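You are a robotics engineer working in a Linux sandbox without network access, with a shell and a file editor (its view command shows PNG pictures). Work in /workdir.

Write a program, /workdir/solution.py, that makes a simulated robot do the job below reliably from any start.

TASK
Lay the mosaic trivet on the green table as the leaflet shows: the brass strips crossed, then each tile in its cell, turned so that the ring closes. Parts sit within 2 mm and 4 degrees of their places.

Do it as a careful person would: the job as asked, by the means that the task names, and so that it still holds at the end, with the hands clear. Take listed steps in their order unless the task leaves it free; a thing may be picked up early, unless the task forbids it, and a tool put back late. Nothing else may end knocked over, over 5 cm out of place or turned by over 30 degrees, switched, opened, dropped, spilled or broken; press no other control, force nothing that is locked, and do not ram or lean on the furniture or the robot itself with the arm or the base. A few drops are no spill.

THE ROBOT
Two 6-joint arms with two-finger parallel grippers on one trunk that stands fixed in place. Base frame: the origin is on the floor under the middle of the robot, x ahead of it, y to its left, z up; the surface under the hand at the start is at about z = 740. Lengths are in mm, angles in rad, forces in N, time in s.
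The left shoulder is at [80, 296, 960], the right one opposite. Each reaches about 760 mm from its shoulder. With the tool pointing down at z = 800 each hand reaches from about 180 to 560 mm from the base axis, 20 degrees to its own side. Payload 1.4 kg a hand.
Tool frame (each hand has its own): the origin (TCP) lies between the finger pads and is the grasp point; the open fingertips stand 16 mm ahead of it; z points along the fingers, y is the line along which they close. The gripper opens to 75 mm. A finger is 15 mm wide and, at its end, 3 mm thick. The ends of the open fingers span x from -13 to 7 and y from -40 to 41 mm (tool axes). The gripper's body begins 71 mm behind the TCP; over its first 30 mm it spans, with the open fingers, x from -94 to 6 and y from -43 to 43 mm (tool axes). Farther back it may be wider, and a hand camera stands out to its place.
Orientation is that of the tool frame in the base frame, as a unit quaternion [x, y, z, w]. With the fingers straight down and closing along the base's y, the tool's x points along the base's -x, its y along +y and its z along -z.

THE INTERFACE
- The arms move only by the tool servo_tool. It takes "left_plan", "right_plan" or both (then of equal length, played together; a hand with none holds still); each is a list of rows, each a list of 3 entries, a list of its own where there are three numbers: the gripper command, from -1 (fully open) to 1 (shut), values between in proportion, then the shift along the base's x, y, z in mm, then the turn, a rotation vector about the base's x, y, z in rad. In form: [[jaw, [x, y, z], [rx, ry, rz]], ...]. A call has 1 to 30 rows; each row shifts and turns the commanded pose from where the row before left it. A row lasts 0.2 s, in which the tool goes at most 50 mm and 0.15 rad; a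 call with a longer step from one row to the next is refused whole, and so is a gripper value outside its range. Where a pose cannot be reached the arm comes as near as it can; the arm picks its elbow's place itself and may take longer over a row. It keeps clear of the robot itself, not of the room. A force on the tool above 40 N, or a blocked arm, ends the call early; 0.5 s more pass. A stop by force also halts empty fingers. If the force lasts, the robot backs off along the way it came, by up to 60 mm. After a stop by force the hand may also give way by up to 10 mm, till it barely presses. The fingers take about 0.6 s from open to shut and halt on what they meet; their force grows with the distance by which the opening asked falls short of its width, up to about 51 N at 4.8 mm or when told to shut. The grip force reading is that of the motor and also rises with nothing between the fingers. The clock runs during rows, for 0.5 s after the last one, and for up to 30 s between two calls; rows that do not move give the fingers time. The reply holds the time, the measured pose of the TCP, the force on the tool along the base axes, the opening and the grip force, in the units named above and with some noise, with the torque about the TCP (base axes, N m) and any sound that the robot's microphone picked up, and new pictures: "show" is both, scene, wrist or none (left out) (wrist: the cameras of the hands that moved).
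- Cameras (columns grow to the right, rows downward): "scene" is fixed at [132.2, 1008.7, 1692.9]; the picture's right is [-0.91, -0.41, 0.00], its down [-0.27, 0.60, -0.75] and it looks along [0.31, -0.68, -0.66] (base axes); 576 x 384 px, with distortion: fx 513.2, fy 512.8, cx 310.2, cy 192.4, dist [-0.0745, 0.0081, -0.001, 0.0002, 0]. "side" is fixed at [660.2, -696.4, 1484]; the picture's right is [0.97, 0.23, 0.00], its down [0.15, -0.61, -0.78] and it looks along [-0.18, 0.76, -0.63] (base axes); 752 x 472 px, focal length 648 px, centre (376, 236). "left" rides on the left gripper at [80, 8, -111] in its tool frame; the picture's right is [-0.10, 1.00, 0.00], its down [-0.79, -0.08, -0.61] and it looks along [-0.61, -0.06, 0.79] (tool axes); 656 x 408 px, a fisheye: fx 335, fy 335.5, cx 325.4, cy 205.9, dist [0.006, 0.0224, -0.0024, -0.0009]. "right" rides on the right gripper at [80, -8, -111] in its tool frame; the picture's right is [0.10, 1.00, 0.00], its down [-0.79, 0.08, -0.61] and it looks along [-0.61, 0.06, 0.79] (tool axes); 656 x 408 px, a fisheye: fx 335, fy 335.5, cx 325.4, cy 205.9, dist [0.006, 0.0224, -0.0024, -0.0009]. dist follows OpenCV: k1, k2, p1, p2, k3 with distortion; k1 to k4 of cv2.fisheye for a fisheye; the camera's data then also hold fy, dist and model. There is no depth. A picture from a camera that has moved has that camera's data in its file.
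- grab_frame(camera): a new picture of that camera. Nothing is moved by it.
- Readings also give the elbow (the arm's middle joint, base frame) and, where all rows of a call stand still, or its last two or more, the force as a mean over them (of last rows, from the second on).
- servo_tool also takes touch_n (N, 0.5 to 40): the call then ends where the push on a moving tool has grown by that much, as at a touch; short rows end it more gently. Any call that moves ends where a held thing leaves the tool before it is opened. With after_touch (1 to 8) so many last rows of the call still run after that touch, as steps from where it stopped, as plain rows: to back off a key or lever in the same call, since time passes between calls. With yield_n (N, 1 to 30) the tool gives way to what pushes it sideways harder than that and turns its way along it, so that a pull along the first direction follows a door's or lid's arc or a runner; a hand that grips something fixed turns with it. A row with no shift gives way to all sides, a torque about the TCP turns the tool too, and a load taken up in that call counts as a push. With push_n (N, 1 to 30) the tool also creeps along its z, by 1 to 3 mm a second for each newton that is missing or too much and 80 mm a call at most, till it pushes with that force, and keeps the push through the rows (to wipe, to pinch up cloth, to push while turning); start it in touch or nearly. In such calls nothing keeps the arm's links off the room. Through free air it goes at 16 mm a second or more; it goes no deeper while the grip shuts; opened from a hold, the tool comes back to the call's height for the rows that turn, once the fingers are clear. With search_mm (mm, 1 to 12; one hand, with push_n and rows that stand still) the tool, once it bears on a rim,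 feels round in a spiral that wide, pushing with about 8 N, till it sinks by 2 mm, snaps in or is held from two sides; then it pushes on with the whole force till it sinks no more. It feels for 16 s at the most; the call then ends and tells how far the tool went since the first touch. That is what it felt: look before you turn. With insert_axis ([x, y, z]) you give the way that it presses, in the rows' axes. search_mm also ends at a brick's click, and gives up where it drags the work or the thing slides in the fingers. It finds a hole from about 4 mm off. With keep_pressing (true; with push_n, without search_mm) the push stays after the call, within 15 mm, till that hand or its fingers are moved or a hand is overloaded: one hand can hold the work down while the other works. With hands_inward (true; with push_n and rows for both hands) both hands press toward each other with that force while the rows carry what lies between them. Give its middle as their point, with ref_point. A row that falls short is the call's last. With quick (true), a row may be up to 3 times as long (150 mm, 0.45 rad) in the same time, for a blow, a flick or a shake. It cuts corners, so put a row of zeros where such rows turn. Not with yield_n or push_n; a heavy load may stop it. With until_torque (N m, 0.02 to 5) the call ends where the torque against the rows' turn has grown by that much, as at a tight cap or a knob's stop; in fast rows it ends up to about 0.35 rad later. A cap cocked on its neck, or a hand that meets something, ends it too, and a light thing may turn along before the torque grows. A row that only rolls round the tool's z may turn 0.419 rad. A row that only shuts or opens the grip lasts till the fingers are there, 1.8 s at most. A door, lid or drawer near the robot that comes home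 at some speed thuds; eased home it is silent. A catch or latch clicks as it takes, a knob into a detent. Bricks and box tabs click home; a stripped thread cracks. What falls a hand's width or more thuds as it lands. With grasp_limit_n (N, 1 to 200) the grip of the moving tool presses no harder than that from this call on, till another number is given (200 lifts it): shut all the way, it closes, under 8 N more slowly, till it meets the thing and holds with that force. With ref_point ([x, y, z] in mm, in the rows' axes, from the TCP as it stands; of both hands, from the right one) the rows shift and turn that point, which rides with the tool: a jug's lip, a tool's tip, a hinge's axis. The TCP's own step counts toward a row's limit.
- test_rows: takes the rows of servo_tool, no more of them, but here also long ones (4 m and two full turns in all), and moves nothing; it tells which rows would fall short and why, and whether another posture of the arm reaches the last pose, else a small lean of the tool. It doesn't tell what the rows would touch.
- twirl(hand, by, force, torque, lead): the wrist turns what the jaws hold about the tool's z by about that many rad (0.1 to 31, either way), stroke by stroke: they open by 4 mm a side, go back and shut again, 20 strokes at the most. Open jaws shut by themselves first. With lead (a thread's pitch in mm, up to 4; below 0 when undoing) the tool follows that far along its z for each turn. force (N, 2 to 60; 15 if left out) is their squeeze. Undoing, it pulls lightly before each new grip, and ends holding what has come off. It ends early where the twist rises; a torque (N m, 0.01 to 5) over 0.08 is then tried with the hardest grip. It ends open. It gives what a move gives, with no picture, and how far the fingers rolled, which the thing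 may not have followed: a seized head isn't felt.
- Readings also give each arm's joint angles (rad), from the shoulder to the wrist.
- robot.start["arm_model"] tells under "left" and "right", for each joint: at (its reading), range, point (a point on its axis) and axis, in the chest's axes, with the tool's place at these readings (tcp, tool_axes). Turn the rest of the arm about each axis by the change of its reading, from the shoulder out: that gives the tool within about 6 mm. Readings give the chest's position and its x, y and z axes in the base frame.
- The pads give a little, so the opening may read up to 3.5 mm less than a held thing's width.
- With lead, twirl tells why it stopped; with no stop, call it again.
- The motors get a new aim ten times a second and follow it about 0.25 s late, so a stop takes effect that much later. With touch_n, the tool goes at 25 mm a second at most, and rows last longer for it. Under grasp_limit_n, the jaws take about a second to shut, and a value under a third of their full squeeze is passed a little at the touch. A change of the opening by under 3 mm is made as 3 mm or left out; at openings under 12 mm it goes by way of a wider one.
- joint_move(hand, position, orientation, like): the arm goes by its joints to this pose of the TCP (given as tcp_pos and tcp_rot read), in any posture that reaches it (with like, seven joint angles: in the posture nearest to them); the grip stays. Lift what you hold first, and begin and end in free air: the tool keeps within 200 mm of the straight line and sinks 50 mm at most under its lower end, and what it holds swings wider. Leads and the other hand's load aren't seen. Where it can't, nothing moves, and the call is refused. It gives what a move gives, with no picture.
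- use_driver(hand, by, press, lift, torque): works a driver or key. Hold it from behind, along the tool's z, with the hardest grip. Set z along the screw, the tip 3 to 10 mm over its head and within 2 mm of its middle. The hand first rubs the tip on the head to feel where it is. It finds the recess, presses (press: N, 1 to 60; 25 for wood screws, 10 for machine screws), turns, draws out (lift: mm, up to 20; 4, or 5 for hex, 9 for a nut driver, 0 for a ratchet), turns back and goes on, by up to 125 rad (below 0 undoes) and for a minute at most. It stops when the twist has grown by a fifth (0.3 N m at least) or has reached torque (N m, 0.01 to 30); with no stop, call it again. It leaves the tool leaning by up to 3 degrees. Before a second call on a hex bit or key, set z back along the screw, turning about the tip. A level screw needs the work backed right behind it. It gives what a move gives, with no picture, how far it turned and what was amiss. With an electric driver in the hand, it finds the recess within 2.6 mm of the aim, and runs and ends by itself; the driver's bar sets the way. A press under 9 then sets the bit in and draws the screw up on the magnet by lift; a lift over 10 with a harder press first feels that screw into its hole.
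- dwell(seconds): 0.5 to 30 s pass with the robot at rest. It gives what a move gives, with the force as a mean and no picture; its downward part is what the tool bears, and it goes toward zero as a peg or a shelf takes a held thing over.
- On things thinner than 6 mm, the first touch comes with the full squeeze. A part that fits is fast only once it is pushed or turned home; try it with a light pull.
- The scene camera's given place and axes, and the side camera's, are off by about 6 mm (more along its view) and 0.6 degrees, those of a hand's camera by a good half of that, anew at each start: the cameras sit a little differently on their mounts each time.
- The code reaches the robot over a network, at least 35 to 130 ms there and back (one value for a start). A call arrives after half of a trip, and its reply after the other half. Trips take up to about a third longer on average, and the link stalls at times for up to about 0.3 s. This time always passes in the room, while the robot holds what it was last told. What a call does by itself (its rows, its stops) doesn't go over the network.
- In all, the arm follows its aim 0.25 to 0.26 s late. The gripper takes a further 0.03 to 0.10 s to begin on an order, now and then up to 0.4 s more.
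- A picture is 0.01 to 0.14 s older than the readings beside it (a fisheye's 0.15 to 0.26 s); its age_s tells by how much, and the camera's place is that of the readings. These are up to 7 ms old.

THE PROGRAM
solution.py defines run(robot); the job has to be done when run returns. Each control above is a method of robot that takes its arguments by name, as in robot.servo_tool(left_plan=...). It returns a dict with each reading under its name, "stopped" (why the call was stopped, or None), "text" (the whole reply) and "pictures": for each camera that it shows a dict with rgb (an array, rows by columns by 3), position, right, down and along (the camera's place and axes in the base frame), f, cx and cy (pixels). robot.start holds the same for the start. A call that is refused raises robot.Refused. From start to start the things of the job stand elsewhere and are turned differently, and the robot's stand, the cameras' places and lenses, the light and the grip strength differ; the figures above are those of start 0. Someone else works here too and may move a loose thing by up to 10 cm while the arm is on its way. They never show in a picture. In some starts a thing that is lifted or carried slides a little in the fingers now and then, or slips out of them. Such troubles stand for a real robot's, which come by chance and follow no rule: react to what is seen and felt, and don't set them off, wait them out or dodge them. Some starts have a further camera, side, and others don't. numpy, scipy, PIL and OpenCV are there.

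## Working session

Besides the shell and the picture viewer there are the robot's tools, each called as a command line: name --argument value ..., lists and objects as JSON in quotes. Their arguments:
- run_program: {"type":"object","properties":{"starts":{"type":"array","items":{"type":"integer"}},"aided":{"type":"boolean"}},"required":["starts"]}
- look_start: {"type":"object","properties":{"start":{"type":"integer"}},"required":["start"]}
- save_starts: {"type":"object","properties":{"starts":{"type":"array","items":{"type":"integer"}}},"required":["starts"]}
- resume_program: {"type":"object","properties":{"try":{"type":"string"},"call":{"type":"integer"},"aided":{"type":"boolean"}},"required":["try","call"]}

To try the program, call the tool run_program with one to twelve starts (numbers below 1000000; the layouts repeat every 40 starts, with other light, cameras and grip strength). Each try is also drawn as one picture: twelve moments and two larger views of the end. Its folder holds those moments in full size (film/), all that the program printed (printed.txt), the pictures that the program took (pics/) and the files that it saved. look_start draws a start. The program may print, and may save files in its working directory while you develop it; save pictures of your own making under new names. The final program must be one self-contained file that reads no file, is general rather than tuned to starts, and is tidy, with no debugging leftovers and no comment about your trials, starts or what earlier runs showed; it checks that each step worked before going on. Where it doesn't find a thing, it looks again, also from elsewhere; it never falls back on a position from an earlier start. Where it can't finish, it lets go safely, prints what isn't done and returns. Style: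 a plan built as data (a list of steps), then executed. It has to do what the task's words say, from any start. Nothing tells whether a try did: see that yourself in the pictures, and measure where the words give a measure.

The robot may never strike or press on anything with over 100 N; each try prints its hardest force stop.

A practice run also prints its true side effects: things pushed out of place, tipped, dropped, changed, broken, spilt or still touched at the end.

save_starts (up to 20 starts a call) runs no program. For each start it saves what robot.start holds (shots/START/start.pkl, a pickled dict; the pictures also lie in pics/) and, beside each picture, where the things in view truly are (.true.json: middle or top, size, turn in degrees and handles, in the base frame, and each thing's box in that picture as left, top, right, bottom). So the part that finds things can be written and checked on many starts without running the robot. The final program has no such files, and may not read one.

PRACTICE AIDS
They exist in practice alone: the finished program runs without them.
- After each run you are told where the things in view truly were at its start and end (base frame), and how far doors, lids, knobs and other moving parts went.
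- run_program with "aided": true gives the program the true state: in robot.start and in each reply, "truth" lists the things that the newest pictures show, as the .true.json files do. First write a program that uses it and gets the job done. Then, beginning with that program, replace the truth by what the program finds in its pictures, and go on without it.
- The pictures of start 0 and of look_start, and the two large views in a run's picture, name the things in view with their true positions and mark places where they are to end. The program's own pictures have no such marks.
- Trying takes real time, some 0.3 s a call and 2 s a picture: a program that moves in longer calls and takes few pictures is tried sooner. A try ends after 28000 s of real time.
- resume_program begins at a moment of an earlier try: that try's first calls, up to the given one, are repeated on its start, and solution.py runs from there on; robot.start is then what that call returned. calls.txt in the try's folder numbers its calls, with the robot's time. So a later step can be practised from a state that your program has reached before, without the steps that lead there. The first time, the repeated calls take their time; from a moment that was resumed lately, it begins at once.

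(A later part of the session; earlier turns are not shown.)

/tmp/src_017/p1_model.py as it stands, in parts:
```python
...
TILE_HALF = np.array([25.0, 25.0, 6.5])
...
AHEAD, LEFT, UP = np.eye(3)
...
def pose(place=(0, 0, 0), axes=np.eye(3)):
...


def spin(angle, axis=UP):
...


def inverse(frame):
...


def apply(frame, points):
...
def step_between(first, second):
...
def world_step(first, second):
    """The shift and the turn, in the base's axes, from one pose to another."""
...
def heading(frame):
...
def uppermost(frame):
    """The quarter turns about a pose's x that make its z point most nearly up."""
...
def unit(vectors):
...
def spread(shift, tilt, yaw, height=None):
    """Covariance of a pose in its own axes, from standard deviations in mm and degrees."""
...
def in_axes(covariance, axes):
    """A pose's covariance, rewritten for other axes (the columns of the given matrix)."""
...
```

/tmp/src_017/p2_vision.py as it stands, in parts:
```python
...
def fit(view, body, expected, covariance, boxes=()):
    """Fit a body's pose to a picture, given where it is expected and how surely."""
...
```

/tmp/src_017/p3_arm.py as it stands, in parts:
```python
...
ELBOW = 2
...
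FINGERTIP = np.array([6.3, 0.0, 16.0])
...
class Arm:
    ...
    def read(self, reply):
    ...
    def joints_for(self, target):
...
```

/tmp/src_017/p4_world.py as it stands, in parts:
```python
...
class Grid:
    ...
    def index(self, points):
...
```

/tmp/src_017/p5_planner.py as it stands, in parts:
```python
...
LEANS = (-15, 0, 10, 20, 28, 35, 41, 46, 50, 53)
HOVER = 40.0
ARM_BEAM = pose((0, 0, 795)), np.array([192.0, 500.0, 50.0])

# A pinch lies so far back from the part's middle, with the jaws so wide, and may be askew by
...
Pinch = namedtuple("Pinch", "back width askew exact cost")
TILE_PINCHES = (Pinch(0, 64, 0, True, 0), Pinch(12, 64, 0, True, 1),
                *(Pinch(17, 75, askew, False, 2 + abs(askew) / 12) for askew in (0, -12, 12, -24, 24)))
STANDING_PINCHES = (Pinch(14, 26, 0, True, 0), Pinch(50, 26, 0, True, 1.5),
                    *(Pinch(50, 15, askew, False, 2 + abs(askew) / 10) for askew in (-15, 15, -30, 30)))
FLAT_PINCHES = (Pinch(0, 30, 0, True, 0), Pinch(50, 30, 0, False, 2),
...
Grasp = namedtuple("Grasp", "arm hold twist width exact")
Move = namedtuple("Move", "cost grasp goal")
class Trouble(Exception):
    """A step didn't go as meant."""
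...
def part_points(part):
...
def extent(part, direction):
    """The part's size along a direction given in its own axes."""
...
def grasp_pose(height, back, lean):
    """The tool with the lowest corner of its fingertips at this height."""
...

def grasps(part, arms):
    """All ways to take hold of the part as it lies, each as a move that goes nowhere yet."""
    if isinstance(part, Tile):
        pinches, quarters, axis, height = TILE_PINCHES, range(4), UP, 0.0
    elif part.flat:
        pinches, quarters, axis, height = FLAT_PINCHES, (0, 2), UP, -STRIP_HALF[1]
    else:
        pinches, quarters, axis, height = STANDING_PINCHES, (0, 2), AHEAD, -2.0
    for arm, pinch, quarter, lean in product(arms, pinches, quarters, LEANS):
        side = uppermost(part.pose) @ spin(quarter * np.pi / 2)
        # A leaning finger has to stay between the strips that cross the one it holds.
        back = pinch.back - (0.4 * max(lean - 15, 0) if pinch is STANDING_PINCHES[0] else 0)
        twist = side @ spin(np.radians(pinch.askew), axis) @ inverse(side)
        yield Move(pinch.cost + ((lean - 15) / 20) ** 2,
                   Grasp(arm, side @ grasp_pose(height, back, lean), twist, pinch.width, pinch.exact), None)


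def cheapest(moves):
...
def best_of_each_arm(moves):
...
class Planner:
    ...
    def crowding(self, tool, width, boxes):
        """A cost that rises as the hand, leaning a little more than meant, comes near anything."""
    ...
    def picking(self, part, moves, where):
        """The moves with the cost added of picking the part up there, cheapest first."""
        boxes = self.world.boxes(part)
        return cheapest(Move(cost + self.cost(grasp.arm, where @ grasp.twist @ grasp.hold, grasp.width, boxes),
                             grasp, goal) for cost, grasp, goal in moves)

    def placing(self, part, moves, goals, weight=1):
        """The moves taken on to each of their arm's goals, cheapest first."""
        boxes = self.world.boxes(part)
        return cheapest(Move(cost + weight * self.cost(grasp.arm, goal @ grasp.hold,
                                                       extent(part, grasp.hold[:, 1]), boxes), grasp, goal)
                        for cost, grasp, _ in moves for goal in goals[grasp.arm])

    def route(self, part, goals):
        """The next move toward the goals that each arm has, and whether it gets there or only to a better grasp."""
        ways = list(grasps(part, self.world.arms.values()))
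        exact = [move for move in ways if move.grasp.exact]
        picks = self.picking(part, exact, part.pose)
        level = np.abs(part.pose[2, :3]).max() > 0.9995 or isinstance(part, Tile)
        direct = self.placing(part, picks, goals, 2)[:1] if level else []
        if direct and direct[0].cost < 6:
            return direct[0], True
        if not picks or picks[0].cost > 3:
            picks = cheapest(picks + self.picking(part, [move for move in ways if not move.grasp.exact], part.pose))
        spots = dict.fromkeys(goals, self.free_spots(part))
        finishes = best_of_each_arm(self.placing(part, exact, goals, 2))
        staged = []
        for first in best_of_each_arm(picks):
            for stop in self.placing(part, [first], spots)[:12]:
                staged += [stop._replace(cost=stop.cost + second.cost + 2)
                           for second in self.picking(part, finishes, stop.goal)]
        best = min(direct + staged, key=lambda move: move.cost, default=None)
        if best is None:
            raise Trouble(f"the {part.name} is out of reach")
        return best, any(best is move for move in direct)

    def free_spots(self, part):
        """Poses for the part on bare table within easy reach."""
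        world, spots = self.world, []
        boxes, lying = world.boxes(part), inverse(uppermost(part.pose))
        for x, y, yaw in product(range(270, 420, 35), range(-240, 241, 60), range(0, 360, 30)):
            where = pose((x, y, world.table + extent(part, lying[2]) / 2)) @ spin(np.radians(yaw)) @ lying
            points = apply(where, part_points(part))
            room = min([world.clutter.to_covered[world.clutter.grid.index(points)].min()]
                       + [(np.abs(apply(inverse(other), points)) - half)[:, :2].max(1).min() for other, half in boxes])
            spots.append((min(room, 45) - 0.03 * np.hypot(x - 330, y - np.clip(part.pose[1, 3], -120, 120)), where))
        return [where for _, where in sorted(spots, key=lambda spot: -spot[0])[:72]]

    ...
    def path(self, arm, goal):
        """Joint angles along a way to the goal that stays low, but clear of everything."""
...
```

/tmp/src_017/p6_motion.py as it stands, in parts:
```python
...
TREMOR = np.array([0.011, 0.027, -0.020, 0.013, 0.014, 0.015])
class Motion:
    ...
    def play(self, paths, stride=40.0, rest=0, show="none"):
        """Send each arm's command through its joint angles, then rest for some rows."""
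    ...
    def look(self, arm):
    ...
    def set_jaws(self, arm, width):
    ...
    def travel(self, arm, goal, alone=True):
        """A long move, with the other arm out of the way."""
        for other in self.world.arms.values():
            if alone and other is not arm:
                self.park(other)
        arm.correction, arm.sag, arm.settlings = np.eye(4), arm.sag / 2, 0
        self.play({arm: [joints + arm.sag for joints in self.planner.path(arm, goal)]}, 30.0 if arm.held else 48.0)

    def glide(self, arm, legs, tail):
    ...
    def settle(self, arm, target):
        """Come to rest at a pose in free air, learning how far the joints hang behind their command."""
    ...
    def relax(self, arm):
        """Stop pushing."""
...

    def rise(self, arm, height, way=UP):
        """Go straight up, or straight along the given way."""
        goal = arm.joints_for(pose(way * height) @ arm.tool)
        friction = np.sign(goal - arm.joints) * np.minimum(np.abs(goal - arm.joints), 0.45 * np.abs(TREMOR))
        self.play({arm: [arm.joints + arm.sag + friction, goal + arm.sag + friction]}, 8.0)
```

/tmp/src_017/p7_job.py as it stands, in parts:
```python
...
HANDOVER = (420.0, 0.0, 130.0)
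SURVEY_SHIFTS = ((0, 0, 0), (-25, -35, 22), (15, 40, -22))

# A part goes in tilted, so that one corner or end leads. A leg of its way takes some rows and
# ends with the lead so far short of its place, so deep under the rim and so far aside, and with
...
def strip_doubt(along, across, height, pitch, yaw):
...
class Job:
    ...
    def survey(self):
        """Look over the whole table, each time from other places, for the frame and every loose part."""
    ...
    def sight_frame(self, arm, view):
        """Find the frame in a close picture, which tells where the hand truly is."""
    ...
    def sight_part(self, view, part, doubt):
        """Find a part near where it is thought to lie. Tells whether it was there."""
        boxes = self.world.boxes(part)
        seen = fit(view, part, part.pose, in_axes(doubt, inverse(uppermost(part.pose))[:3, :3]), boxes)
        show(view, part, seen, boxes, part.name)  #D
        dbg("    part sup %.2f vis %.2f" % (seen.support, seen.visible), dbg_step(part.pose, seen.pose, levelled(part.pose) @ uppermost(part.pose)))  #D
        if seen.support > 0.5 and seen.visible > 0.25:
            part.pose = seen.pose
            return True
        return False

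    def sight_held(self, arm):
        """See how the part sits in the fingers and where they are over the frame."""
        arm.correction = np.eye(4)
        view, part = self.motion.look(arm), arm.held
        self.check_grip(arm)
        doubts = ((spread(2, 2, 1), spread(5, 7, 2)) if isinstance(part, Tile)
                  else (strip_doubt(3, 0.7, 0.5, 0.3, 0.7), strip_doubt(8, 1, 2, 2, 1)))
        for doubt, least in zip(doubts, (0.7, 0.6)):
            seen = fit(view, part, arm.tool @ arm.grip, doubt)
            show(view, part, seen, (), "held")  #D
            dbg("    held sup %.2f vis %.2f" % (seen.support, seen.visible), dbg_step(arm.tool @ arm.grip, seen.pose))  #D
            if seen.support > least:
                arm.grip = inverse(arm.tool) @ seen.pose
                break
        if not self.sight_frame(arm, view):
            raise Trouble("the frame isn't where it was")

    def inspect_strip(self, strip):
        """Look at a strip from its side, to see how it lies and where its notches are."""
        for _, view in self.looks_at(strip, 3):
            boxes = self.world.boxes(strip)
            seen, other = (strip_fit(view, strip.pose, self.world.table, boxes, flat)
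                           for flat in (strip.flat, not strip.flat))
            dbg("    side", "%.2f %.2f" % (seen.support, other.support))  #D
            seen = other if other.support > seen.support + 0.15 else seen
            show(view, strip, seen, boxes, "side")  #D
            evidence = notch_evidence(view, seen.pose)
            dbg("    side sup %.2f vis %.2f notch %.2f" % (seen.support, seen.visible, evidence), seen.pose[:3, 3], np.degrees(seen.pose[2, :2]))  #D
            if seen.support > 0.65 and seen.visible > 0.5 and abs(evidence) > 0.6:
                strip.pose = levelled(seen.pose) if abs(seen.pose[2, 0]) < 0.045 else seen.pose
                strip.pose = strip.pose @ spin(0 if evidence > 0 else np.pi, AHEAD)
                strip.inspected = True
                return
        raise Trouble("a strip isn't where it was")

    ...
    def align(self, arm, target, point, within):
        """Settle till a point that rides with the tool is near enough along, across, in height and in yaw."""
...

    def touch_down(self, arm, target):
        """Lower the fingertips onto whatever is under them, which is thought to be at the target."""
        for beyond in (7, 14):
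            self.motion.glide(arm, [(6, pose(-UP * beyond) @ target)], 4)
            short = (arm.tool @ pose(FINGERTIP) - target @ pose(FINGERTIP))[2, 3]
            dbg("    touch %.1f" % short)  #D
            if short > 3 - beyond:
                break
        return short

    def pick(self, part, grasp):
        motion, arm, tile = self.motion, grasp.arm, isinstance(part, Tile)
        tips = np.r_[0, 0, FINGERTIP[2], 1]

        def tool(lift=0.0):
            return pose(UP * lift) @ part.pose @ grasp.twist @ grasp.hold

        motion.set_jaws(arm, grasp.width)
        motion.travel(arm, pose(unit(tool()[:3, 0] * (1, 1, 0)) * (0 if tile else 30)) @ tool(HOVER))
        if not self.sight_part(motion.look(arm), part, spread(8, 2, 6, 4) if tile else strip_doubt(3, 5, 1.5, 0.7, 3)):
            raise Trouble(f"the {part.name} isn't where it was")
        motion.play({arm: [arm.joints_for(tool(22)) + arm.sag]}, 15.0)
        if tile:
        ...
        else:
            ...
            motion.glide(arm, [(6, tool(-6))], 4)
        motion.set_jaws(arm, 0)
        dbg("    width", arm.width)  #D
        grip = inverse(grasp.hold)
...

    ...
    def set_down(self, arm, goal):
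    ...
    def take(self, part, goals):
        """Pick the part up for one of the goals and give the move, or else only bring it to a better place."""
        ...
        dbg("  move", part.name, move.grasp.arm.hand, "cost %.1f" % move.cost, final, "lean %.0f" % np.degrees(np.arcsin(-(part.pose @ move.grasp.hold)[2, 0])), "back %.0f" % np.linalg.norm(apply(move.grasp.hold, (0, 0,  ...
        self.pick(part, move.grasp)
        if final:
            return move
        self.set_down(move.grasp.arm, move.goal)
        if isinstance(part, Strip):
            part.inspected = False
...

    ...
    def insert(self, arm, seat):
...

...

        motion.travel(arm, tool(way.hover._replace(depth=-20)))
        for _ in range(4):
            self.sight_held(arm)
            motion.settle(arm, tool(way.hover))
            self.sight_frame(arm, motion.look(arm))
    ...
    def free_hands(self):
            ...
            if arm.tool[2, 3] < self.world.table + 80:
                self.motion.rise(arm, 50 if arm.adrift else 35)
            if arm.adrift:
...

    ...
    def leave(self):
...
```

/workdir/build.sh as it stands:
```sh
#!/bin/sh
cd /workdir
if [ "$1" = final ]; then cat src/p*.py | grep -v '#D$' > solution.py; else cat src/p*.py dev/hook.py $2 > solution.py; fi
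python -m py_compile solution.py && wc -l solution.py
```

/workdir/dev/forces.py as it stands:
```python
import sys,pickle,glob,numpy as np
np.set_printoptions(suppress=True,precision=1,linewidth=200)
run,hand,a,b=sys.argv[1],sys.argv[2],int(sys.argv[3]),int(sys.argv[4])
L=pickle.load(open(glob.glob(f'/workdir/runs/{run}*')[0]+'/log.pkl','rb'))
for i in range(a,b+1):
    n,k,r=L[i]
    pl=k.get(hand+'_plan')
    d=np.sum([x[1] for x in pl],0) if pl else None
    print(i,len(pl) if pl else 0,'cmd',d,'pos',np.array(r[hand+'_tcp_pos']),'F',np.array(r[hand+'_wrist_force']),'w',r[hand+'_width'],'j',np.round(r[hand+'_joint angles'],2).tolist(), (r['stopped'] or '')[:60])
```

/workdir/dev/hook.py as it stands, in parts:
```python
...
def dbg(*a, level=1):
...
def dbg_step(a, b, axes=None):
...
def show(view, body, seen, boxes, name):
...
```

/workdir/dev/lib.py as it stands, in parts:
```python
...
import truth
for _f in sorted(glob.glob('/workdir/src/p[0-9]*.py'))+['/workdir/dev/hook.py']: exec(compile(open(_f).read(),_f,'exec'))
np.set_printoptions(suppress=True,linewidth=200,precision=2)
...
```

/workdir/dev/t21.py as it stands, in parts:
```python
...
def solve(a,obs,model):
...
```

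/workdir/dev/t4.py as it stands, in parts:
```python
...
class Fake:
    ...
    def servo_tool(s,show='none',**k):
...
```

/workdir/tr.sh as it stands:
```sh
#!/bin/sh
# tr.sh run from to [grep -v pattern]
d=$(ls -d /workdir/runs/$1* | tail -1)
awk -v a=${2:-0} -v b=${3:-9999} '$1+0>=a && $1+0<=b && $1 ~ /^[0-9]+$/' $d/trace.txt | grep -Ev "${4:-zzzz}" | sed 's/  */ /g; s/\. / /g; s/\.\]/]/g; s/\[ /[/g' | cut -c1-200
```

View /workdir/view/a.png

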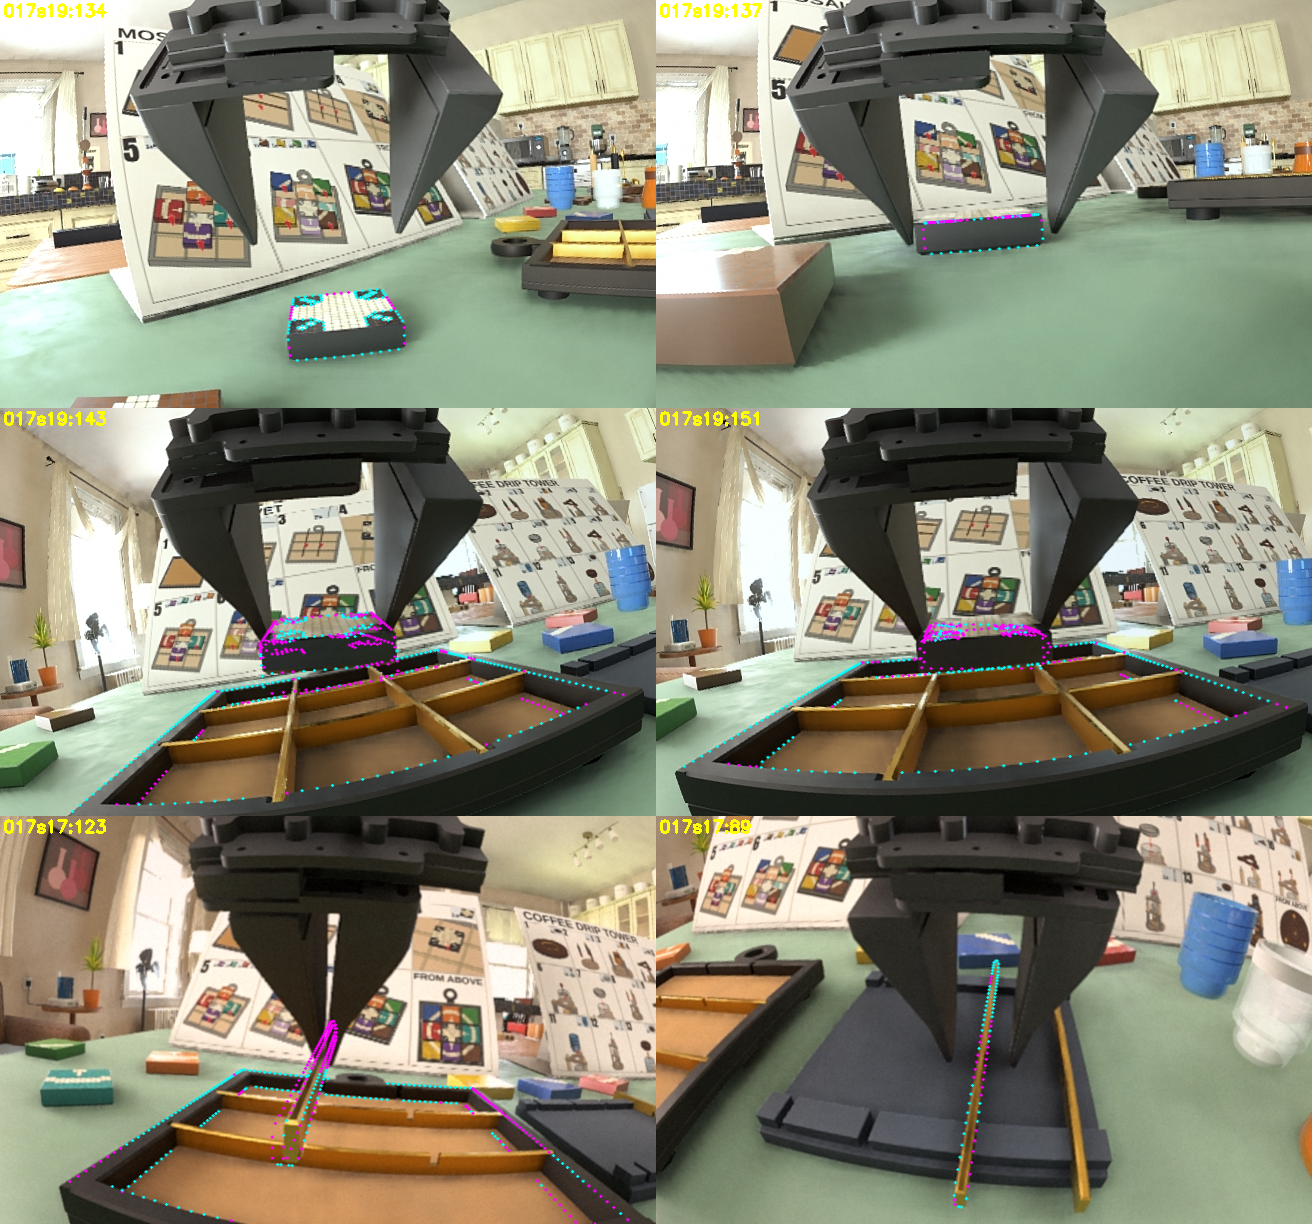

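```bash
cd /workdir; python - <<'E'
import re
def sub(f,a,b,n=1):
    s=open(f).read(); assert s.count(a)>=1,(f,a); open(f,'w').write(s.replace(a,b) if n==0 else s.replace(a,b,n))
P='src/p5_planner.py';M='src/p6_motion.py';J='src/p7_job.py'
sub(P,'''                *(Pinch(17, 75, askew, False, 2 + abs(askew) / 12) for askew in (0, -12, 12, -24, 24)))''',
'''                *(Pinch(19 - abs(askew) / 2, 75, askew, False, 2 + abs(askew) / 8) for askew in (0, -12, 12, -24, 24)))''')
sub(P,'''                    *(Pinch(50, 15, askew, False, 2 + abs(askew) / 10) for askew in (-15, 15, -30, 30)))''',
'''                    *(Pinch(back, 15, askew, False, 2 + abs(askew) / 10)
                      for back in (14, 50) for askew in (-15, 15, -30, 30)))''')
sub(P,'''def grasps(part, arms):
    """All ways to take hold of the part as it lies, each as a move that goes nowhere yet."""''','''def lean_of(tool):
    return np.degrees(np.arccos(-tool[2, 2]))


def grasps(part, arms, table):
    """All ways to take hold of the part as it lies, each as a move that goes nowhere yet."""''')
sub(P,'''        pinches, quarters, axis, height = STANDING_PINCHES, (0, 2), AHEAD, -2.0
''','''        pinches, quarters, axis, height = STANDING_PINCHES, (0, 2), AHEAD, -2.0
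        # The holder has ribs under a strip's ends.
        on_holder = part.pose[2, 3] > table + 9 and abs(part.pose[2, 0]) < LEVEL
        pinches = [pinch for pinch in pinches if pinch.back < 30 or not on_holder]
''')
sub(P,'''HOVER = 40.0
''','''HOVER = 40.0
LEVEL = 0.045
''')
sub(P,'''    def placing(self, part, moves, goals, weight=1):
        """The moves taken on to each of their arm's goals, cheapest first."""
        boxes = self.world.boxes(part)
        return cheapest(Move(cost + weight * self.cost(grasp.arm, goal @ grasp.hold,
                                                       extent(part, grasp.hold[:, 1]), boxes), grasp, goal)
                        for cost, grasp, _ in moves for goal in goals[grasp.arm])
''','''    def placing(self, part, moves, goals, weight=1):
        """The moves taken on to each of their arm's goals, cheapest first."""
        boxes = self.world.boxes(part)
        return cheapest(Move(cost + weight * self.cost(grasp.arm, goal @ grasp.hold,
                                                       extent(part, grasp.hold[:, 1]), boxes), grasp, goal)
                        for cost, grasp, _ in moves for goal in goals[grasp.arm])

    def seating(self, part, moves, goals):
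        """The same where the part has to fit, so that the camera needs to see it from above."""
        return self.placing(part, [move._replace(cost=move.cost + max(lean_of(part.pose @ move.grasp.hold) - 30, 0) ** 2 / 45)
                                   for move in moves], goals, 2)

    def drags(self, tile):
        """Ways to draw a far tile nearer, with shut fingertips pressed on its top, cheapest first."""
        world, moves = self.world, []
        boxes = world.boxes(tile)
        for arm, aside, lean in product(world.arms.values(), range(-30, 31, 10), (*LEANS, 56)):
            away = tile.pose[:3, 3] - arm.pivots[1]
            facing = spin(np.arctan2(away[1], away[0]) + np.radians(aside) - heading(tile.pose))
            back = (TILE_HALF[0] - 8) / np.abs(facing[:2, 0]).max()
            hold = facing @ grasp_pose(TILE_HALF[2], back, lean)
            cost = self.cost(arm, tile.pose @ pose(UP * 2) @ hold, 0, boxes) + (lean / 30) ** 2 + (aside / 30) ** 2
            way = -(tile.pose @ facing)[:3, 0]
            for length in range(10, 80, 10) if cost < np.inf else ():
                goal = pose(way * length) @ tile.pose
                if self.room(tile, goal, boxes) < 8 and length > 10:
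                    break
                moves.append(Move(cost + self.crowding(goal @ hold, 0, boxes) + 150 / length,
                                  Grasp(arm, hold, np.eye(4), 0, False), goal))
        return cheapest(moves)
''')
sub(P,'''        ways = list(grasps(part, self.world.arms.values()))''','''        ways = list(grasps(part, self.world.arms.values(), self.world.table))''')
sub(P,'''self.placing(part, picks, goals, 2)[:1]''','''self.seating(part, picks, goals)[:1]''')
sub(P,'''best_of_each_arm(self.placing(part, exact, goals, 2))''','''best_of_each_arm(self.seating(part, exact, goals))''')
sub(P,'''        spots = dict.fromkeys(goals, self.free_spots(part))
''','''        if isinstance(part, Tile) and (not picks or picks[0].cost > 12):
            drags = self.drags(part)
            if drags and (not picks or drags[0].cost < picks[0].cost):
                return drags[0], False
        spots = dict.fromkeys(goals, self.free_spots(part))
''')
sub(P,'''    def free_spots(self, part):''','''    def room(self, part, where, boxes):
        """How far the part, lying there, would be from anything else."""
        clutter, points = self.world.clutter, apply(where, part_points(part))
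        return min([clutter.to_covered[clutter.grid.index(points)].min()]
                   + [(np.abs(apply(inverse(other), points)) - half)[:, :2].max(1).min() for other, half in boxes])

    def free_spots(self, part):''')
sub(P,'''            points = apply(where, part_points(part))
            room = min([world.clutter.to_covered[world.clutter.grid.index(points)].min()]
                       + [(np.abs(apply(inverse(other), points)) - half)[:, :2].max(1).min() for other, half in boxes])
            spots.append((min(room, 45) - 0.03 * np.hypot(x - 330, y - np.clip(part.pose[1, 3], -120, 120)), where))''',
'''            detour = np.hypot(x - 330, y - np.clip(part.pose[1, 3], -120, 120))
            spots.append((min(self.room(part, where, boxes), 45) - 0.03 * detour, where))''')
sub(M,'''        self.play({arm: [joints + arm.sag for joints in self.planner.path(arm, goal)]}, 30.0 if arm.held else 48.0)
''','''        path = self.planner.path(arm, goal)
        # The more the elbow straightens, the longer the hand creeps on after the motors have stopped.
        stretch = np.ptp(1 / np.sin(np.array([arm.joints[ELBOW], path[-1][ELBOW]]) / 2))
        self.play({arm: [joints + arm.sag for joints in path]}, 30.0 if arm.held else 48.0,
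                  rest=int(min(0.4 * stretch * np.linalg.norm(arm.errors[6:]), 20)))
''')
sub(M,'''    def rise(self, arm, height, way=UP):
        """Go straight up, or straight along the given way."""
        goal = arm.joints_for(pose(way * height) @ arm.tool)
        friction = np.sign(goal - arm.joints) * np.minimum(np.abs(goal - arm.joints), 0.45 * np.abs(TREMOR))
        self.play({arm: [arm.joints + arm.sag + friction, goal + arm.sag + friction]}, 8.0)
''','''    def shift(self, arm, way, stride=8.0):
        """Go along a straight line without tremor, with the command ahead by the joints' friction."""
        goal = arm.joints_for(pose(way) @ arm.tool)
        friction = np.sign(goal - arm.joints) * np.minimum(np.abs(goal - arm.joints), 0.45 * np.abs(TREMOR))
        self.play({arm: [arm.joints + arm.sag + friction, goal + arm.sag + friction]}, stride)

    def touch(self, arm, target):
        """Lower the fingertips gently onto what is thought to be at the target. Tells how much higher it was."""
        def above():
            return (arm.tool @ pose(FINGERTIP) - target @ pose(FINGERTIP))[2, 3]

        self.shift(arm, -UP * (above() + 10), 2.0)
        dbg("    touch %.1f" % above(), world_step(target, arm.tool)[:3].round(1))  #D
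        return above()
''')
s=open(J).read()
s=re.sub(r'rise\((\w+), (\d+)\)',r'shift(\1, UP * \2)',s)
s=re.sub(r'rise\((\w+), 60, -(\w+)\.tool\[:3, 2\]\)',r'shift(\1, -60 * \2.tool[:3, 2])',s)
s=s.replace('rise(arm, 50 if arm.adrift else 35)','shift(arm, UP * (50 if arm.adrift else 35))')
a=s.index('    def touch_down');b=s.index('    def pick(')
s=s[:a]+s[b:]
open(J,'w').write(s)
sub(J,'''abs(seen.pose[2, 0]) < 0.045''','''abs(seen.pose[2, 0]) < LEVEL''')
sub(J,'''        if seen.support > 0.5 and seen.visible > 0.25:
            part.pose = seen.pose''','''        surprise = step_between(part.pose, seen.pose)
        if seen.support > 0.5 and seen.visible > 0.25 and surprise @ np.linalg.solve(doubt, surprise) < 30:
            part.pose = seen.pose''')
sub(J,'''        boxes = self.world.boxes(part)
        seen = fit(view, part, part.pose, in_axes(doubt, inverse(uppermost(part.pose))[:3, :3]), boxes)''','''        boxes, doubt = self.world.boxes(part), in_axes(doubt, inverse(uppermost(part.pose))[:3, :3])
        seen = fit(view, part, part.pose, doubt, boxes)''')
a='''        motion.set_jaws(arm, grasp.width)
        motion.travel(arm, pose(unit'''
s=open(J).read()
i=s.index('    def pick(');j=s.index('        motion.set_jaws(arm, 0)\n        dbg("    width"')
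s=s[:i]+'''    def approach(self, part, grasp, width):
        """Bring the hand over a part and see from there where it truly lies."""
        arm, tool, tile = grasp.arm, part.pose @ grasp.twist @ grasp.hold, isinstance(part, Tile)
        self.motion.set_jaws(arm, width)
        self.motion.travel(arm, pose(UP * HOVER + unit(tool[:3, 0] * (1, 1, 0)) * (0 if tile else 30)) @ tool)
        doubt = spread(8, 2, 6, 4) if tile else strip_doubt(3, 5, 1.5, 0.7, 3)
        if not (self.sight_part(self.motion.look(arm), part, doubt)
                or self.sight_part(self.motion.look(arm), part, 3 * doubt)):
            raise Trouble(f"the {part.name} isn't where it was")
        self.motion.play({arm: [arm.joints_for(pose(UP * 22) @ part.pose @ grasp.twist @ grasp.hold) + arm.sag]}, 15.0)

    def drag(self, tile, move):
        motion, arm, way = self.motion, move.grasp.arm, (move.goal - tile.pose)[:3, 3]
        self.approach(tile, move.grasp, 50)
        motion.set_jaws(arm, 0)
        self.align(arm, pose(UP * 10) @ tile.pose @ move.grasp.hold, TIPS, (2, 3, 4, 4))
        motion.touch(arm, tile.pose @ move.grasp.hold)
        motion.look(arm)  #D
        motion.shift(arm, way - UP * 12, 4.0)
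        motion.look(arm)  #D
        motion.relax(arm)
        motion.shift(arm, UP * 34)
        tile.pose = pose(way) @ tile.pose

    def pick(self, part, grasp):
        motion, arm = self.motion, grasp.arm

        def tool(lift=0.0):
            return pose(UP * lift) @ part.pose @ grasp.twist @ grasp.hold

        self.approach(part, grasp, grasp.width)
        if isinstance(part, Tile):
            motion.settle(arm, tool(1))
            if lean_of(tool()) < 43:
                self.sight_part(motion.look(arm), part, spread(2, 1, 2))
            self.align(arm, tool(), TIPS, (4, 3, 1.8, 2.5))
        elif grasp.exact and not part.flat and abs(part.pose[2, 0]) < LEVEL:
            motion.settle(arm, tool(7))
            part.pose = pose(UP * motion.touch(arm, tool(-3))) @ part.pose
            self.sight_part(motion.look(arm), part, strip_doubt(4, 2, 0.4, 0.7, 1))
            self.align(arm, tool(), TIPS, (3, 1.5, 2, 1.2))
        else:
            motion.settle(arm, tool(9))
            self.sight_part(motion.look(arm), part, strip_doubt(3, 2, 1, 0.7, 1))
            self.align(arm, tool(9), TIPS, (5, 2, 5, 2))
            motion.touch(arm, tool(2 if part.flat else 1))
'''+s[j:]
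s=s.replace('''SURVEY_SHIFTS = ((0, 0, 0), (-25, -35, 22), (15, 40, -22))
''','''SURVEY_SHIFTS = ((0, 0, 0), (-25, -35, 22), (15, 40, -22))
TIPS = np.array([0.0, 0.0, FINGERTIP[2], 1.0])
''')
open(J,'w').write(s)
sub(J,'''        self.pick(part, move.grasp)
        if final:
            return move
        self.set_down(move.grasp.arm, move.goal)
''','''        if move.grasp.width == 0:
            self.drag(part, move)
        else:
            self.pick(part, move.grasp)
            if final:
                return move
            self.set_down(move.grasp.arm, move.goal)
''')
sub(J,'''        for doubt, least in zip(doubts, (0.7, 0.6)):
            seen = fit(view, part, arm.tool @ arm.grip, doubt)
            show(view, part, seen, (), "held")  #D
            dbg("    held sup %.2f vis %.2f" % (seen.support, seen.visible), dbg_step(arm.tool @ arm.grip, seen.pose))  #D
            if seen.support > least:
                arm.grip = inverse(arm.tool) @ seen.pose
                break
        if not self.sight_frame(arm, view):
            raise Trouble("the frame isn't where it was")
''','''        seen = fit(view, part, arm.tool @ arm.grip, doubts[0])
        if seen.support < 0.75:
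            seen = max(seen, fit(view, part, arm.tool @ arm.grip, doubts[1]), key=lambda other: other.support)
        show(view, part, seen, (), "held")  #D
        dbg("    held sup %.2f vis %.2f" % (seen.support, seen.visible), dbg_step(arm.tool @ arm.grip, seen.pose))  #D
        if seen.support > 0.58:
            arm.grip = inverse(arm.tool) @ seen.pose
        if not self.sight_frame(arm, view):
            raise Trouble("the frame isn't where it was")
        return seen.support > 0.58
''')
sub(J,'''        """See how the part sits in the fingers and where they are over the frame."""''','''        """See where the fingers are over the frame. Tells whether it also showed how the part sits in them."""''')
sub(J,'''        for _ in range(4):
            self.sight_held(arm)
''','''        for tries in range(4):
            if not self.sight_held(arm) and tries > 1:
                break
''')
E
grep -n "rise\|tips" src/p7_job.py; cat > dev/ex11.py <<'E'
def _run(robot):
    job=Job(robot); job.survey(); t=job.world.tiles["orange"]
    for _ in range(2): job.take(t, dict.fromkeys(job.arms,[job.world.frame.pose@t.home])); dbg(t.pose[:3,3])
    job.leave()
E
./build.sh dev dev/ex11.py; cat dev/t18.py | head -30
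```

```text
92:        surprise = step_between(part.pose, seen.pose)
93:        if seen.support > 0.5 and seen.visible > 0.25 and surprise @ np.linalg.solve(doubt, surprise) < 30:
1982 solution.py

def fmt(t,goals):
    t0=time.time()
    try: m,f=P.route(t,goals)
    except Trouble: return 'NONE'
    g=m.grasp
    return '%s%.1f%s/%d/%d%s'%(g.arm.hand[0],m.cost,'' if f else 'S',round(np.degrees(np.arcsin(-(t.pose@g.hold)[2,0]))),round(np.linalg.norm(apply(g.hold,(0,0,16))[:2])),'' if g.exact else 'x%d'%round(np.degrees(np.linalg.norm(turn_vector(g.twist[:3,:3])))))
P=Planner(W);arms=list(W.arms.values());t0=time.time()
print('   ',*[c[:3]+':'+fmt(t,dict.fromkeys(arms,[W.frame.pose@t.home])) for c,t in W.tiles.items() if t.pose is not None],'%.0fs'%(time.time()-t0))
```

```bash
cd /workdir; cat > dev/ed.py <<'E'
def sub(f,a,b,n=1):
    s=open(f).read(); assert s.count(a)>=1,(f,a); open(f,'w').write(s.replace(a,b) if n==0 else s.replace(a,b,n))
D='/workdir/src/';MO=D+'p1_model.py';V=D+'p2_vision.py';A=D+'p3_arm.py';W=D+'p4_world.py';P=D+'p5_planner.py';M=D+'p6_motion.py';J=D+'p7_job.py'
E
PYTHONPATH=dev python - <<'E'
from ed import *
sub(M,'''    def shift(self, arm, way, stride=8.0):
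        """Go along a straight line without tremor, with the command ahead by the joints' friction."""
        goal = arm.joints_for(pose(way) @ arm.tool)
        friction = np.sign(goal - arm.joints) * np.minimum(np.abs(goal - arm.joints), 0.45 * np.abs(TREMOR))
        self.play({arm: [arm.joints + arm.sag + friction, goal + arm.sag + friction]}, stride)
''','''    def shift(self, arm, way, stride=8.0, press=0.0):
        """Go straight and without tremor, the command ahead by the joints' friction and lower by press."""
        start, goal = (arm.joints_for(pose(share * way - UP * press) @ arm.tool) for share in (0, 1))
        friction = np.sign(goal - start) * np.minimum(np.abs(goal - start), 0.45 * np.abs(TREMOR))
        self.play({arm: [start + arm.sag + friction, goal + arm.sag + friction]}, stride)
''')
sub(J,"motion.shift(arm, way - UP * 12, 4.0)","motion.shift(arm, way, 4.0, press=15)")
E
./build.sh dev dev/ex11.py
```

```text
1982 solution.py
```

run_program --starts '[6]'

```text
start 6: the program ran to its end; ended at 132 s after 48 calls; force stops 0; side effects: none; picture: runs/020_start6/film.png
truly, at the start (base frame, mm): brass strip middle [478.0, -158.0, 745.0], turned -8.0 degrees; brass strip middle [492.0, -235.0, 753.0], turned -1.0 degrees; brass strip middle [491.0, -271.0, 753.0], turned -1.0 degrees; brass strip middle [491.0, -307.0, 753.0], turned -1.0 degrees; blue mosaic tile middle [699.0, -256.0, 746.0], turned 0.0 degrees; orange mosaic tile middle [784.0, 232.0, 746.0], turned -141.0 degrees; green mosaic tile middle [368.0, -62.0, 746.0], turned 79.0 degrees; red mosaic tile middle [713.0, -353.0, 746.0], turned 6.0 degrees; black mosaic tile middle [462.0, 99.0, 746.0], turned 140.0 degrees; teal mosaic tile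 middle [363.0, 198.0, 746.0], turned 0.0 degrees; yellow mosaic tile middle [623.0, -214.0, 746.0], turned 161.0 degrees; purple mosaic tile middle [518.0, 246.0, 746.0], turned -165.0 degrees; brown mosaic tile middle [583.0, 121.0, 746.0], turned -23.0 degrees; amber carafe middle [470.0, -430.0, 774.0], turned -90.0 degrees; walnut ring middle [510.0, -554.0, 745.0], turned -86.0 degrees; grounds glass middle [565.0, -430.0, 774.0], turned -90.0 degrees
truly, at the end (base frame, mm): brass strip middle [478.0, -158.0, 745.0], turned -8.0 degrees; brass strip middle [492.0, -235.0, 753.0], turned -1.0 degrees; brass strip middle [491.0, -271.0, 753.0], turned -1.0 degrees; brass strip middle [491.0, -307.0, 753.0], turned -1.0 degrees; blue mosaic tile middle [699.0, -256.0, 746.0], turned 0.0 degrees; orange mosaic tile middle [784.0, 232.0, 746.0], turned -141.0 degrees; green mosaic tile middle [368.0, -62.0, 746.0], turned 79.0 degrees; red mosaic tile middle [713.0, -353.0, 746.0], turned 6.0 degrees; black mosaic tile middle [462.0, 99.0, 746.0], turned 140.0 degrees; teal mosaic tile middle [363.0, 198.0, 746.0], turned 0.0 degrees; yellow mosaic tile middle [623.0, -214.0, 746.0], turned 161.0 degrees; purple mosaic tile middle [507.0, 247.0, 746.0], turned -177.0 degrees; brown mosaic tile middle [583.0, 121.0, 746.0], turned -23.0 degrees; amber carafe middle [470.0, -430.0, 774.0], turned -90.0 degrees; strip holder middle [492.0, -253.0, 747.0], turned -91.0 degrees; grounds glass middle [565.0, -430.0, 774.0], turned -90.0 degrees
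calls 49 pictures 25 cpu 61
```

```bash
cd /workdir; ./tr.sh 020_start6 0 60 'frame sup|strip\?' | cut -c1-250; python dev/forces.py 020_start6 left 13 30; python dev/pics2.py 020s6:16,20,24,27 z=1 c=2
```

```text
 12 frame 10 [530.5 -40.7 751.6] -0.07279902657383669 [60.9 -10 -4.9 9.8]
 12 strips [[477.0, -160.0, 748.0], [494.0, -268.0, 745.0], [492.0, -230.0, 744.0], [493.0, -306.0, 746.0]]
 12 tiles {'black': [462.0, 99.0, 746.0], 'orange': [765.0, 238.0, 760.0], 'red': [716.0, -359.0, 746.0], 'purple': [518.0, 247.0, 746.0], 'teal': [363.0, 200.0, 745.0], 'green': [364.0, -56.0, 745.0]
 12 errors [array([-4., 7., -14., 35., -0., 44., 5., 2., 0]), array([-3., 23., -28., 42., -7., -15., 3., -1., 2])]
 12 move orange tile left cost 5.5 False lean 52 back 20 twist 0 from [765 238] to [696 231]
 16 part sup 0.65 vis 1.00 [16 20.5 -12.2] [1.5 -1.1 0.3]
 18 align [0.2 -3.4 16.4 -0.2]
 19 glide [1 -0 -13 -0 0 1] [2.7 -1.4 5.5] [0 0 0 0 0 0]
 19 align [2.6 -1.7 5.6 -0 ]
 20 glide [-1 1 8 -2 3 -3] [-1.4 1.3 -3.3] [-1 0 7 0 -0 -1]
 20 align [-1.3 1.5 -3.4 0.1]
 21 touch 2.4 [5.8 0.4 2.1]
 31 [792.2 234 746.4]
 31 move orange tile left cost 20.1 False lean 56 back 23 twist 0 from [792 234] to [782 235]
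 34 part sup 0.91 vis 1.00 [1.4 -0.2 1 ] [-0.3 -0.9 -0.3]
 36 align [2 1.3 18.4 0 ]
 37 glide [2 15 -12 2 1 -3] [-0.3 -0.8 -5.6] [-0 -0 1 0 -0 0]
 37 align [-0.3 -0.9 -5.6 -0.1]
 38 glide [-2 9 -8 5 1 -1] [-0.4 1.4 -3.5] [-1 -8 7 -1 -1 2]
 38 align [-0.5 1.4 -3.6 0.1]
 39 touch 2.9 [4.1 0.9 2.7]
 47 [793.2 233.4 746.2]
13 1 cmd [0 0 0] pos [270.5  90.8 907.9] F [ 1.  -0.8 -0.4] w 49.9 j [0.7, 0.47, 0.0, 1.58, 1.29, 1.5, 0.34] 
14 0 cmd None pos [270.5  90.7 908. ] F [ 0.  -0.4 -0.8] w 49.9 j [0.7, 0.47, 0.0, 1.58, 1.29, 1.5, 0.34] 
15 15 cmd [461.4 141.  -83.9] pos [729.3 225.9 834.9] F [-2.   0.6 -0.3] w 49.9 j [0.15, 1.16, 0.0, 0.87, 0.19, 1.76, 0.11] 
16 1 cmd [0 0 0] pos [729.4 225.9 834.9] F [-2.1  0.8  0.6] w 49.9 j [0.15, 1.16, 0.0, 0.87, 0.19, 1.76, 0.11] 
17 3 cmd [ 25.7   0.3 -31. ] pos [755.6 226.6 796.2] F [-4.2  1.4  0.2] w 49.9 j [0.14, 1.39, 0.0, 0.58, 0.21, 1.76, 0.1] 
18 1 cmd [0 0 0] pos [757.5 228.  799.3] F [ 0.1 -0.3 -0.5] w 0.0 j [0.14, 1.39, 0.0, 0.56, 0.22, 1.76, 0.1] 
19 15 cmd [ -0.   0. -12.] pos [759.6 229.9 788.6] F [-3.1  0.6  0.4] w 0.0 j [0.14, 1.44, 0.0, 0.51, 0.22, 1.76, 0.11] 
20 13 cmd [-1.5  0.8 -3. ] pos [755.8 232.5 779.7] F [-2.2  0.5  0. ] w 0.0 j [0.14, 1.44, 0.0, 0.53, 0.22, 1.76, 0.1] 
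21 12 cmd [ -0.3   0.7 -22.3] pos [762.8 231.6 775.4] F [ 1.7 -1.4  0.8] w 0.0 j [0.14, 1.47, 0.0, 0.52, 0.17, 1.76, 0.1] 
22 1 cmd [0 0 0] pos [762.8 231.6 775.2] F [ 0.3 -0.9  1.8] w 0.0 j [0.14, 1.47, 0.0, 0.52, 0.17, 1.76, 0.1] 
23 22 cmd [-64.8 -10.1   7.3] pos [694.2 224.6 764.2] F [ 2.5 -0.7  0.2] w 0.0 j [0.17, 1.12, 0.0, 1.32, -0.29, 1.79, 0.12] 
24 1 cmd [0 0 0] pos [694.1 224.6 764. ] F [ 1.7  0.4 -0.4] w 0.0 j [0.17, 1.12, 0.0, 1.32, -0.29, 1.79, 0.12] 
25 1 cmd [ 2.3  2.3 -2.7] pos [694.1 225.1 763.7] F [-0.1  0.9  0.2] w 0.0 j [0.17, 1.12, 0.0, 1.32, -0.29, 1.79, 0.12] 
26 6 cmd [-1.5  0.7 36.9] pos [691.5 226.  789.6] F [ 0.9  0.1 -0.6] w 0.0 j [0.17, 1.04, 0.0, 1.33, -0.22, 1.79, 0.12] 
27 1 cmd [0 0 0] pos [690.8 226.  789.2] F [ 0.7 -0.8 -0.4] w 75.0 j [0.17, 1.04, 0.0, 1.33, -0.22, 1.79, 0.12] 
28 6 cmd [6.3 0.9 5.9] pos [700.1 224.3 811.2] F [-2.3  1.1 -0.3] w 75.0 j [0.14, 1.16, 0.0, 0.86, 0.35, 1.67, 0.06] 
29 1 cmd [0 0 0] pos [700.1 224.3 811.3] F [-2.4 -0.1  0.5] w 75.0 j [0.14, 1.16, 0.0, 0.86, 0.35, 1.67, 0.06] 
30 8 cmd [-29.5  48.2  25.2] pos [669.7 272.8 832. ] F [-0.7 -0.8  0.2] w 75.0 j [-0.04, 1.07, 0.0, 0.91, 0.54, 1.11, -0.64] 
```

View /workdir/view/a.png

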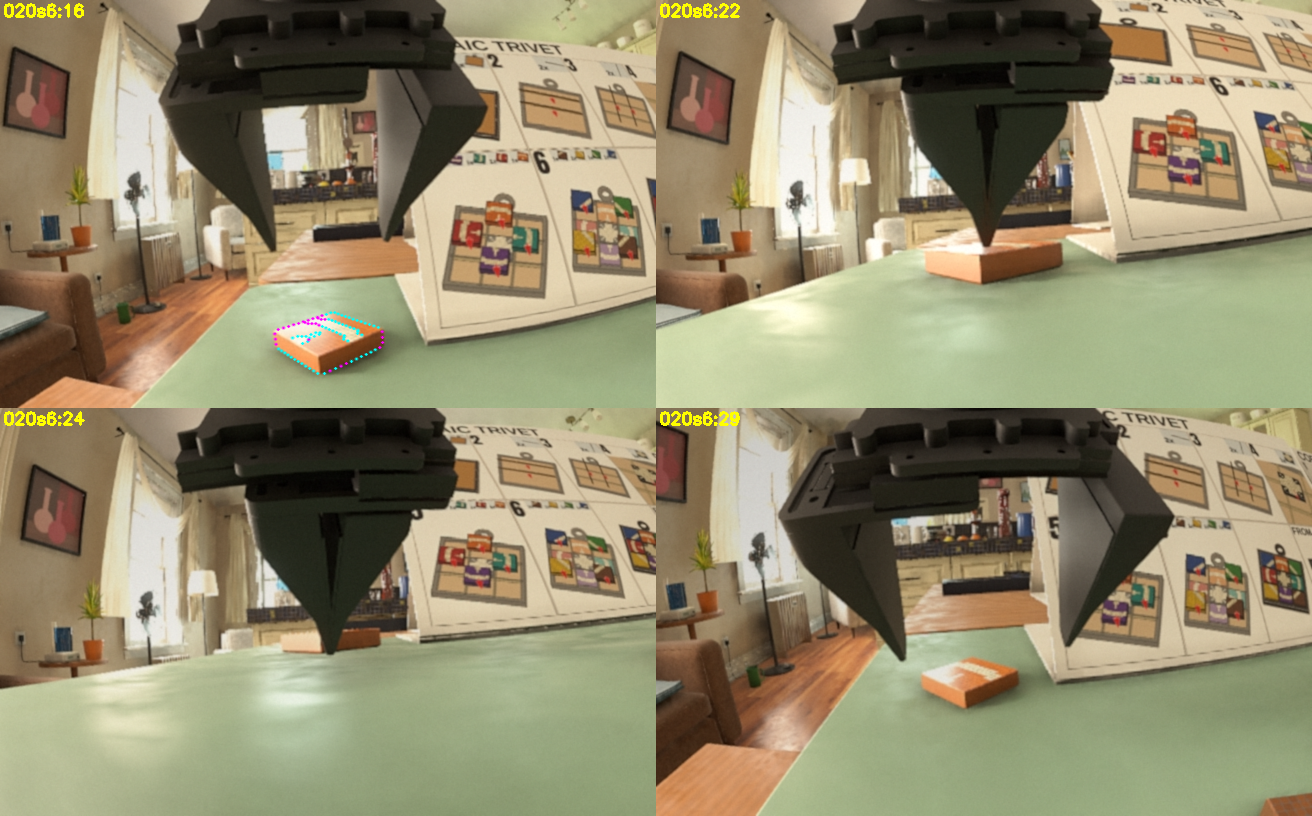

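```bash
cd /workdir; cat > dev/ex10.py <<'E'
def _run(robot):
    def go(d,n,show="none"):
        r=robot.servo_tool(left_plan=[[1,list(np.array(d)/n),[0,0,0]]]*n,show=show); print(r["left_tcp_pos"],r["left_wrist_force"])
    go([0,0,-30.],10,"wrist")
    go([-12.,0,0],6,"wrist")
    go([-12.,0,0],6,"wrist")
    go([-12.,0,0],6,"wrist")
    go([0,0,80.],10,"wrist")
E
./build.sh dev dev/ex10.py
```

```text
1986 solution.py
```

resume_program --try "020_start6" --call 22

```text
start 6: the program ran to its end; ended at 83 s after 5 calls; force stops 0; side effects: none; picture: runs/021_start6/film.png
truly, at the start (base frame, mm): brass strip middle [478.0, -158.0, 745.0], turned -8.0 degrees; brass strip middle [492.0, -235.0, 753.0], turned -1.0 degrees; brass strip middle [491.0, -271.0, 753.0], turned -1.0 degrees; brass strip middle [491.0, -307.0, 753.0], turned -1.0 degrees; blue mosaic tile middle [699.0, -256.0, 746.0], turned 0.0 degrees; orange mosaic tile middle [784.0, 232.0, 746.0], turned -141.0 degrees; green mosaic tile middle [368.0, -62.0, 746.0], turned 79.0 degrees; red mosaic tile middle [713.0, -353.0, 746.0], turned 6.0 degrees; black mosaic tile middle [462.0, 99.0, 746.0], turned 140.0 degrees; teal mosaic tile middle [363.0, 198.0, 746.0], turned 0.0 degrees; yellow mosaic tile middle [623.0, -214.0, 746.0], turned 161.0 degrees; purple mosaic tile middle [518.0, 246.0, 746.0], turned -165.0 degrees; brown mosaic tile middle [583.0, 121.0, 746.0], turned -23.0 degrees; amber carafe middle [470.0, -430.0, 774.0], turned -90.0 degrees; walnut ring middle [510.0, -554.0, 745.0], turned -86.0 degrees; grounds glass middle [565.0, -430.0, 774.0], turned -90.0 degrees
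truly, at the end (base frame, mm): brass strip middle [478.0, -158.0, 745.0], turned -8.0 degrees; brass strip middle [492.0, -235.0, 753.0], turned -1.0 degrees; brass strip middle [491.0, -271.0, 753.0], turned -1.0 degrees; brass strip middle [491.0, -307.0, 753.0], turned -1.0 degrees; blue mosaic tile middle [699.0, -256.0, 746.0], turned 0.0 degrees; orange mosaic tile middle [783.0, 232.0, 746.0], turned -141.0 degrees; green mosaic tile middle [368.0, -62.0, 746.0], turned 79.0 degrees; red mosaic tile middle [713.0, -353.0, 746.0], turned 6.0 degrees; black mosaic tile middle [462.0, 99.0, 746.0], turned 140.0 degrees; teal mosaic tile middle [363.0, 198.0, 746.0], turned 0.0 degrees; yellow mosaic tile middle [623.0, -214.0, 746.0], turned 161.0 degrees; purple mosaic tile middle [518.0, 246.0, 746.0], turned -165.0 degrees; brown mosaic tile middle [583.0, 121.0, 746.0], turned -23.0 degrees; amber carafe middle [470.0, -430.0, 774.0], turned -90.0 degrees; trivet leaflet middle [854.0, -45.0, 873.0], turned -94.0 degrees; strip holder middle [492.0, -253.0, 747.0], turned -91.0 degrees
[778.2, 229.6, 772.5] [-1.9, -0.4, 4.2]
[764.4, 230.4, 760.8] [5.8, 0.1, 4.4]
[761.6, 230.0, 776.7] [5.8, -0.3, 5.9]
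[749.8, 231.4, 777.6] [5.2, -0.1, 5.6]
[716.0, 234.5, 790.8] [0.9, -0.2, -0.6]
calls 6 pictures 6 cpu 0
```

```bash
cd /workdir; python dev/pics2.py 021s6:1,2,3,4 z=1 c=2 raw; python dev/forces.py 021_start6 left 0 5
```

```text
0 0 cmd None pos [762.5 231.6 775. ] F [1.3 0.2 1.1] w 0.0 j [0.14, 1.47, 0.0, 0.52, 0.17, 1.76, 0.1] 
1 10 cmd [  0.   0. -30.] pos [778.2 229.6 772.5] F [-1.9 -0.4  4.2] w 0.0 j [0.14, 1.57, 0.0, 0.39, 0.12, 1.76, 0.1] 
2 6 cmd [-12.   0.   0.] pos [764.4 230.4 760.8] F [5.8 0.1 4.4] w 0.0 j [0.14, 1.45, 0.0, 0.65, -0.01, 1.76, 0.1] 
3 6 cmd [-12.   0.   0.] pos [761.6 230.  776.7] F [ 5.8 -0.3  5.9] w 0.0 j [0.14, 1.36, 0.0, 0.82, -0.12, 1.77, 0.11] 
4 6 cmd [-12.   0.   0.] pos [749.8 231.4 777.6] F [ 5.2 -0.1  5.6] w 0.0 j [0.14, 1.29, 0.0, 0.97, -0.21, 1.77, 0.11] 
5 10 cmd [ 0.  0. 80.] pos [716.  234.5 790.8] F [ 0.9 -0.2 -0.6] w 0.0 j [0.14, 1.16, 0.0, 1.04, 0.02, 1.77, 0.11] 
```

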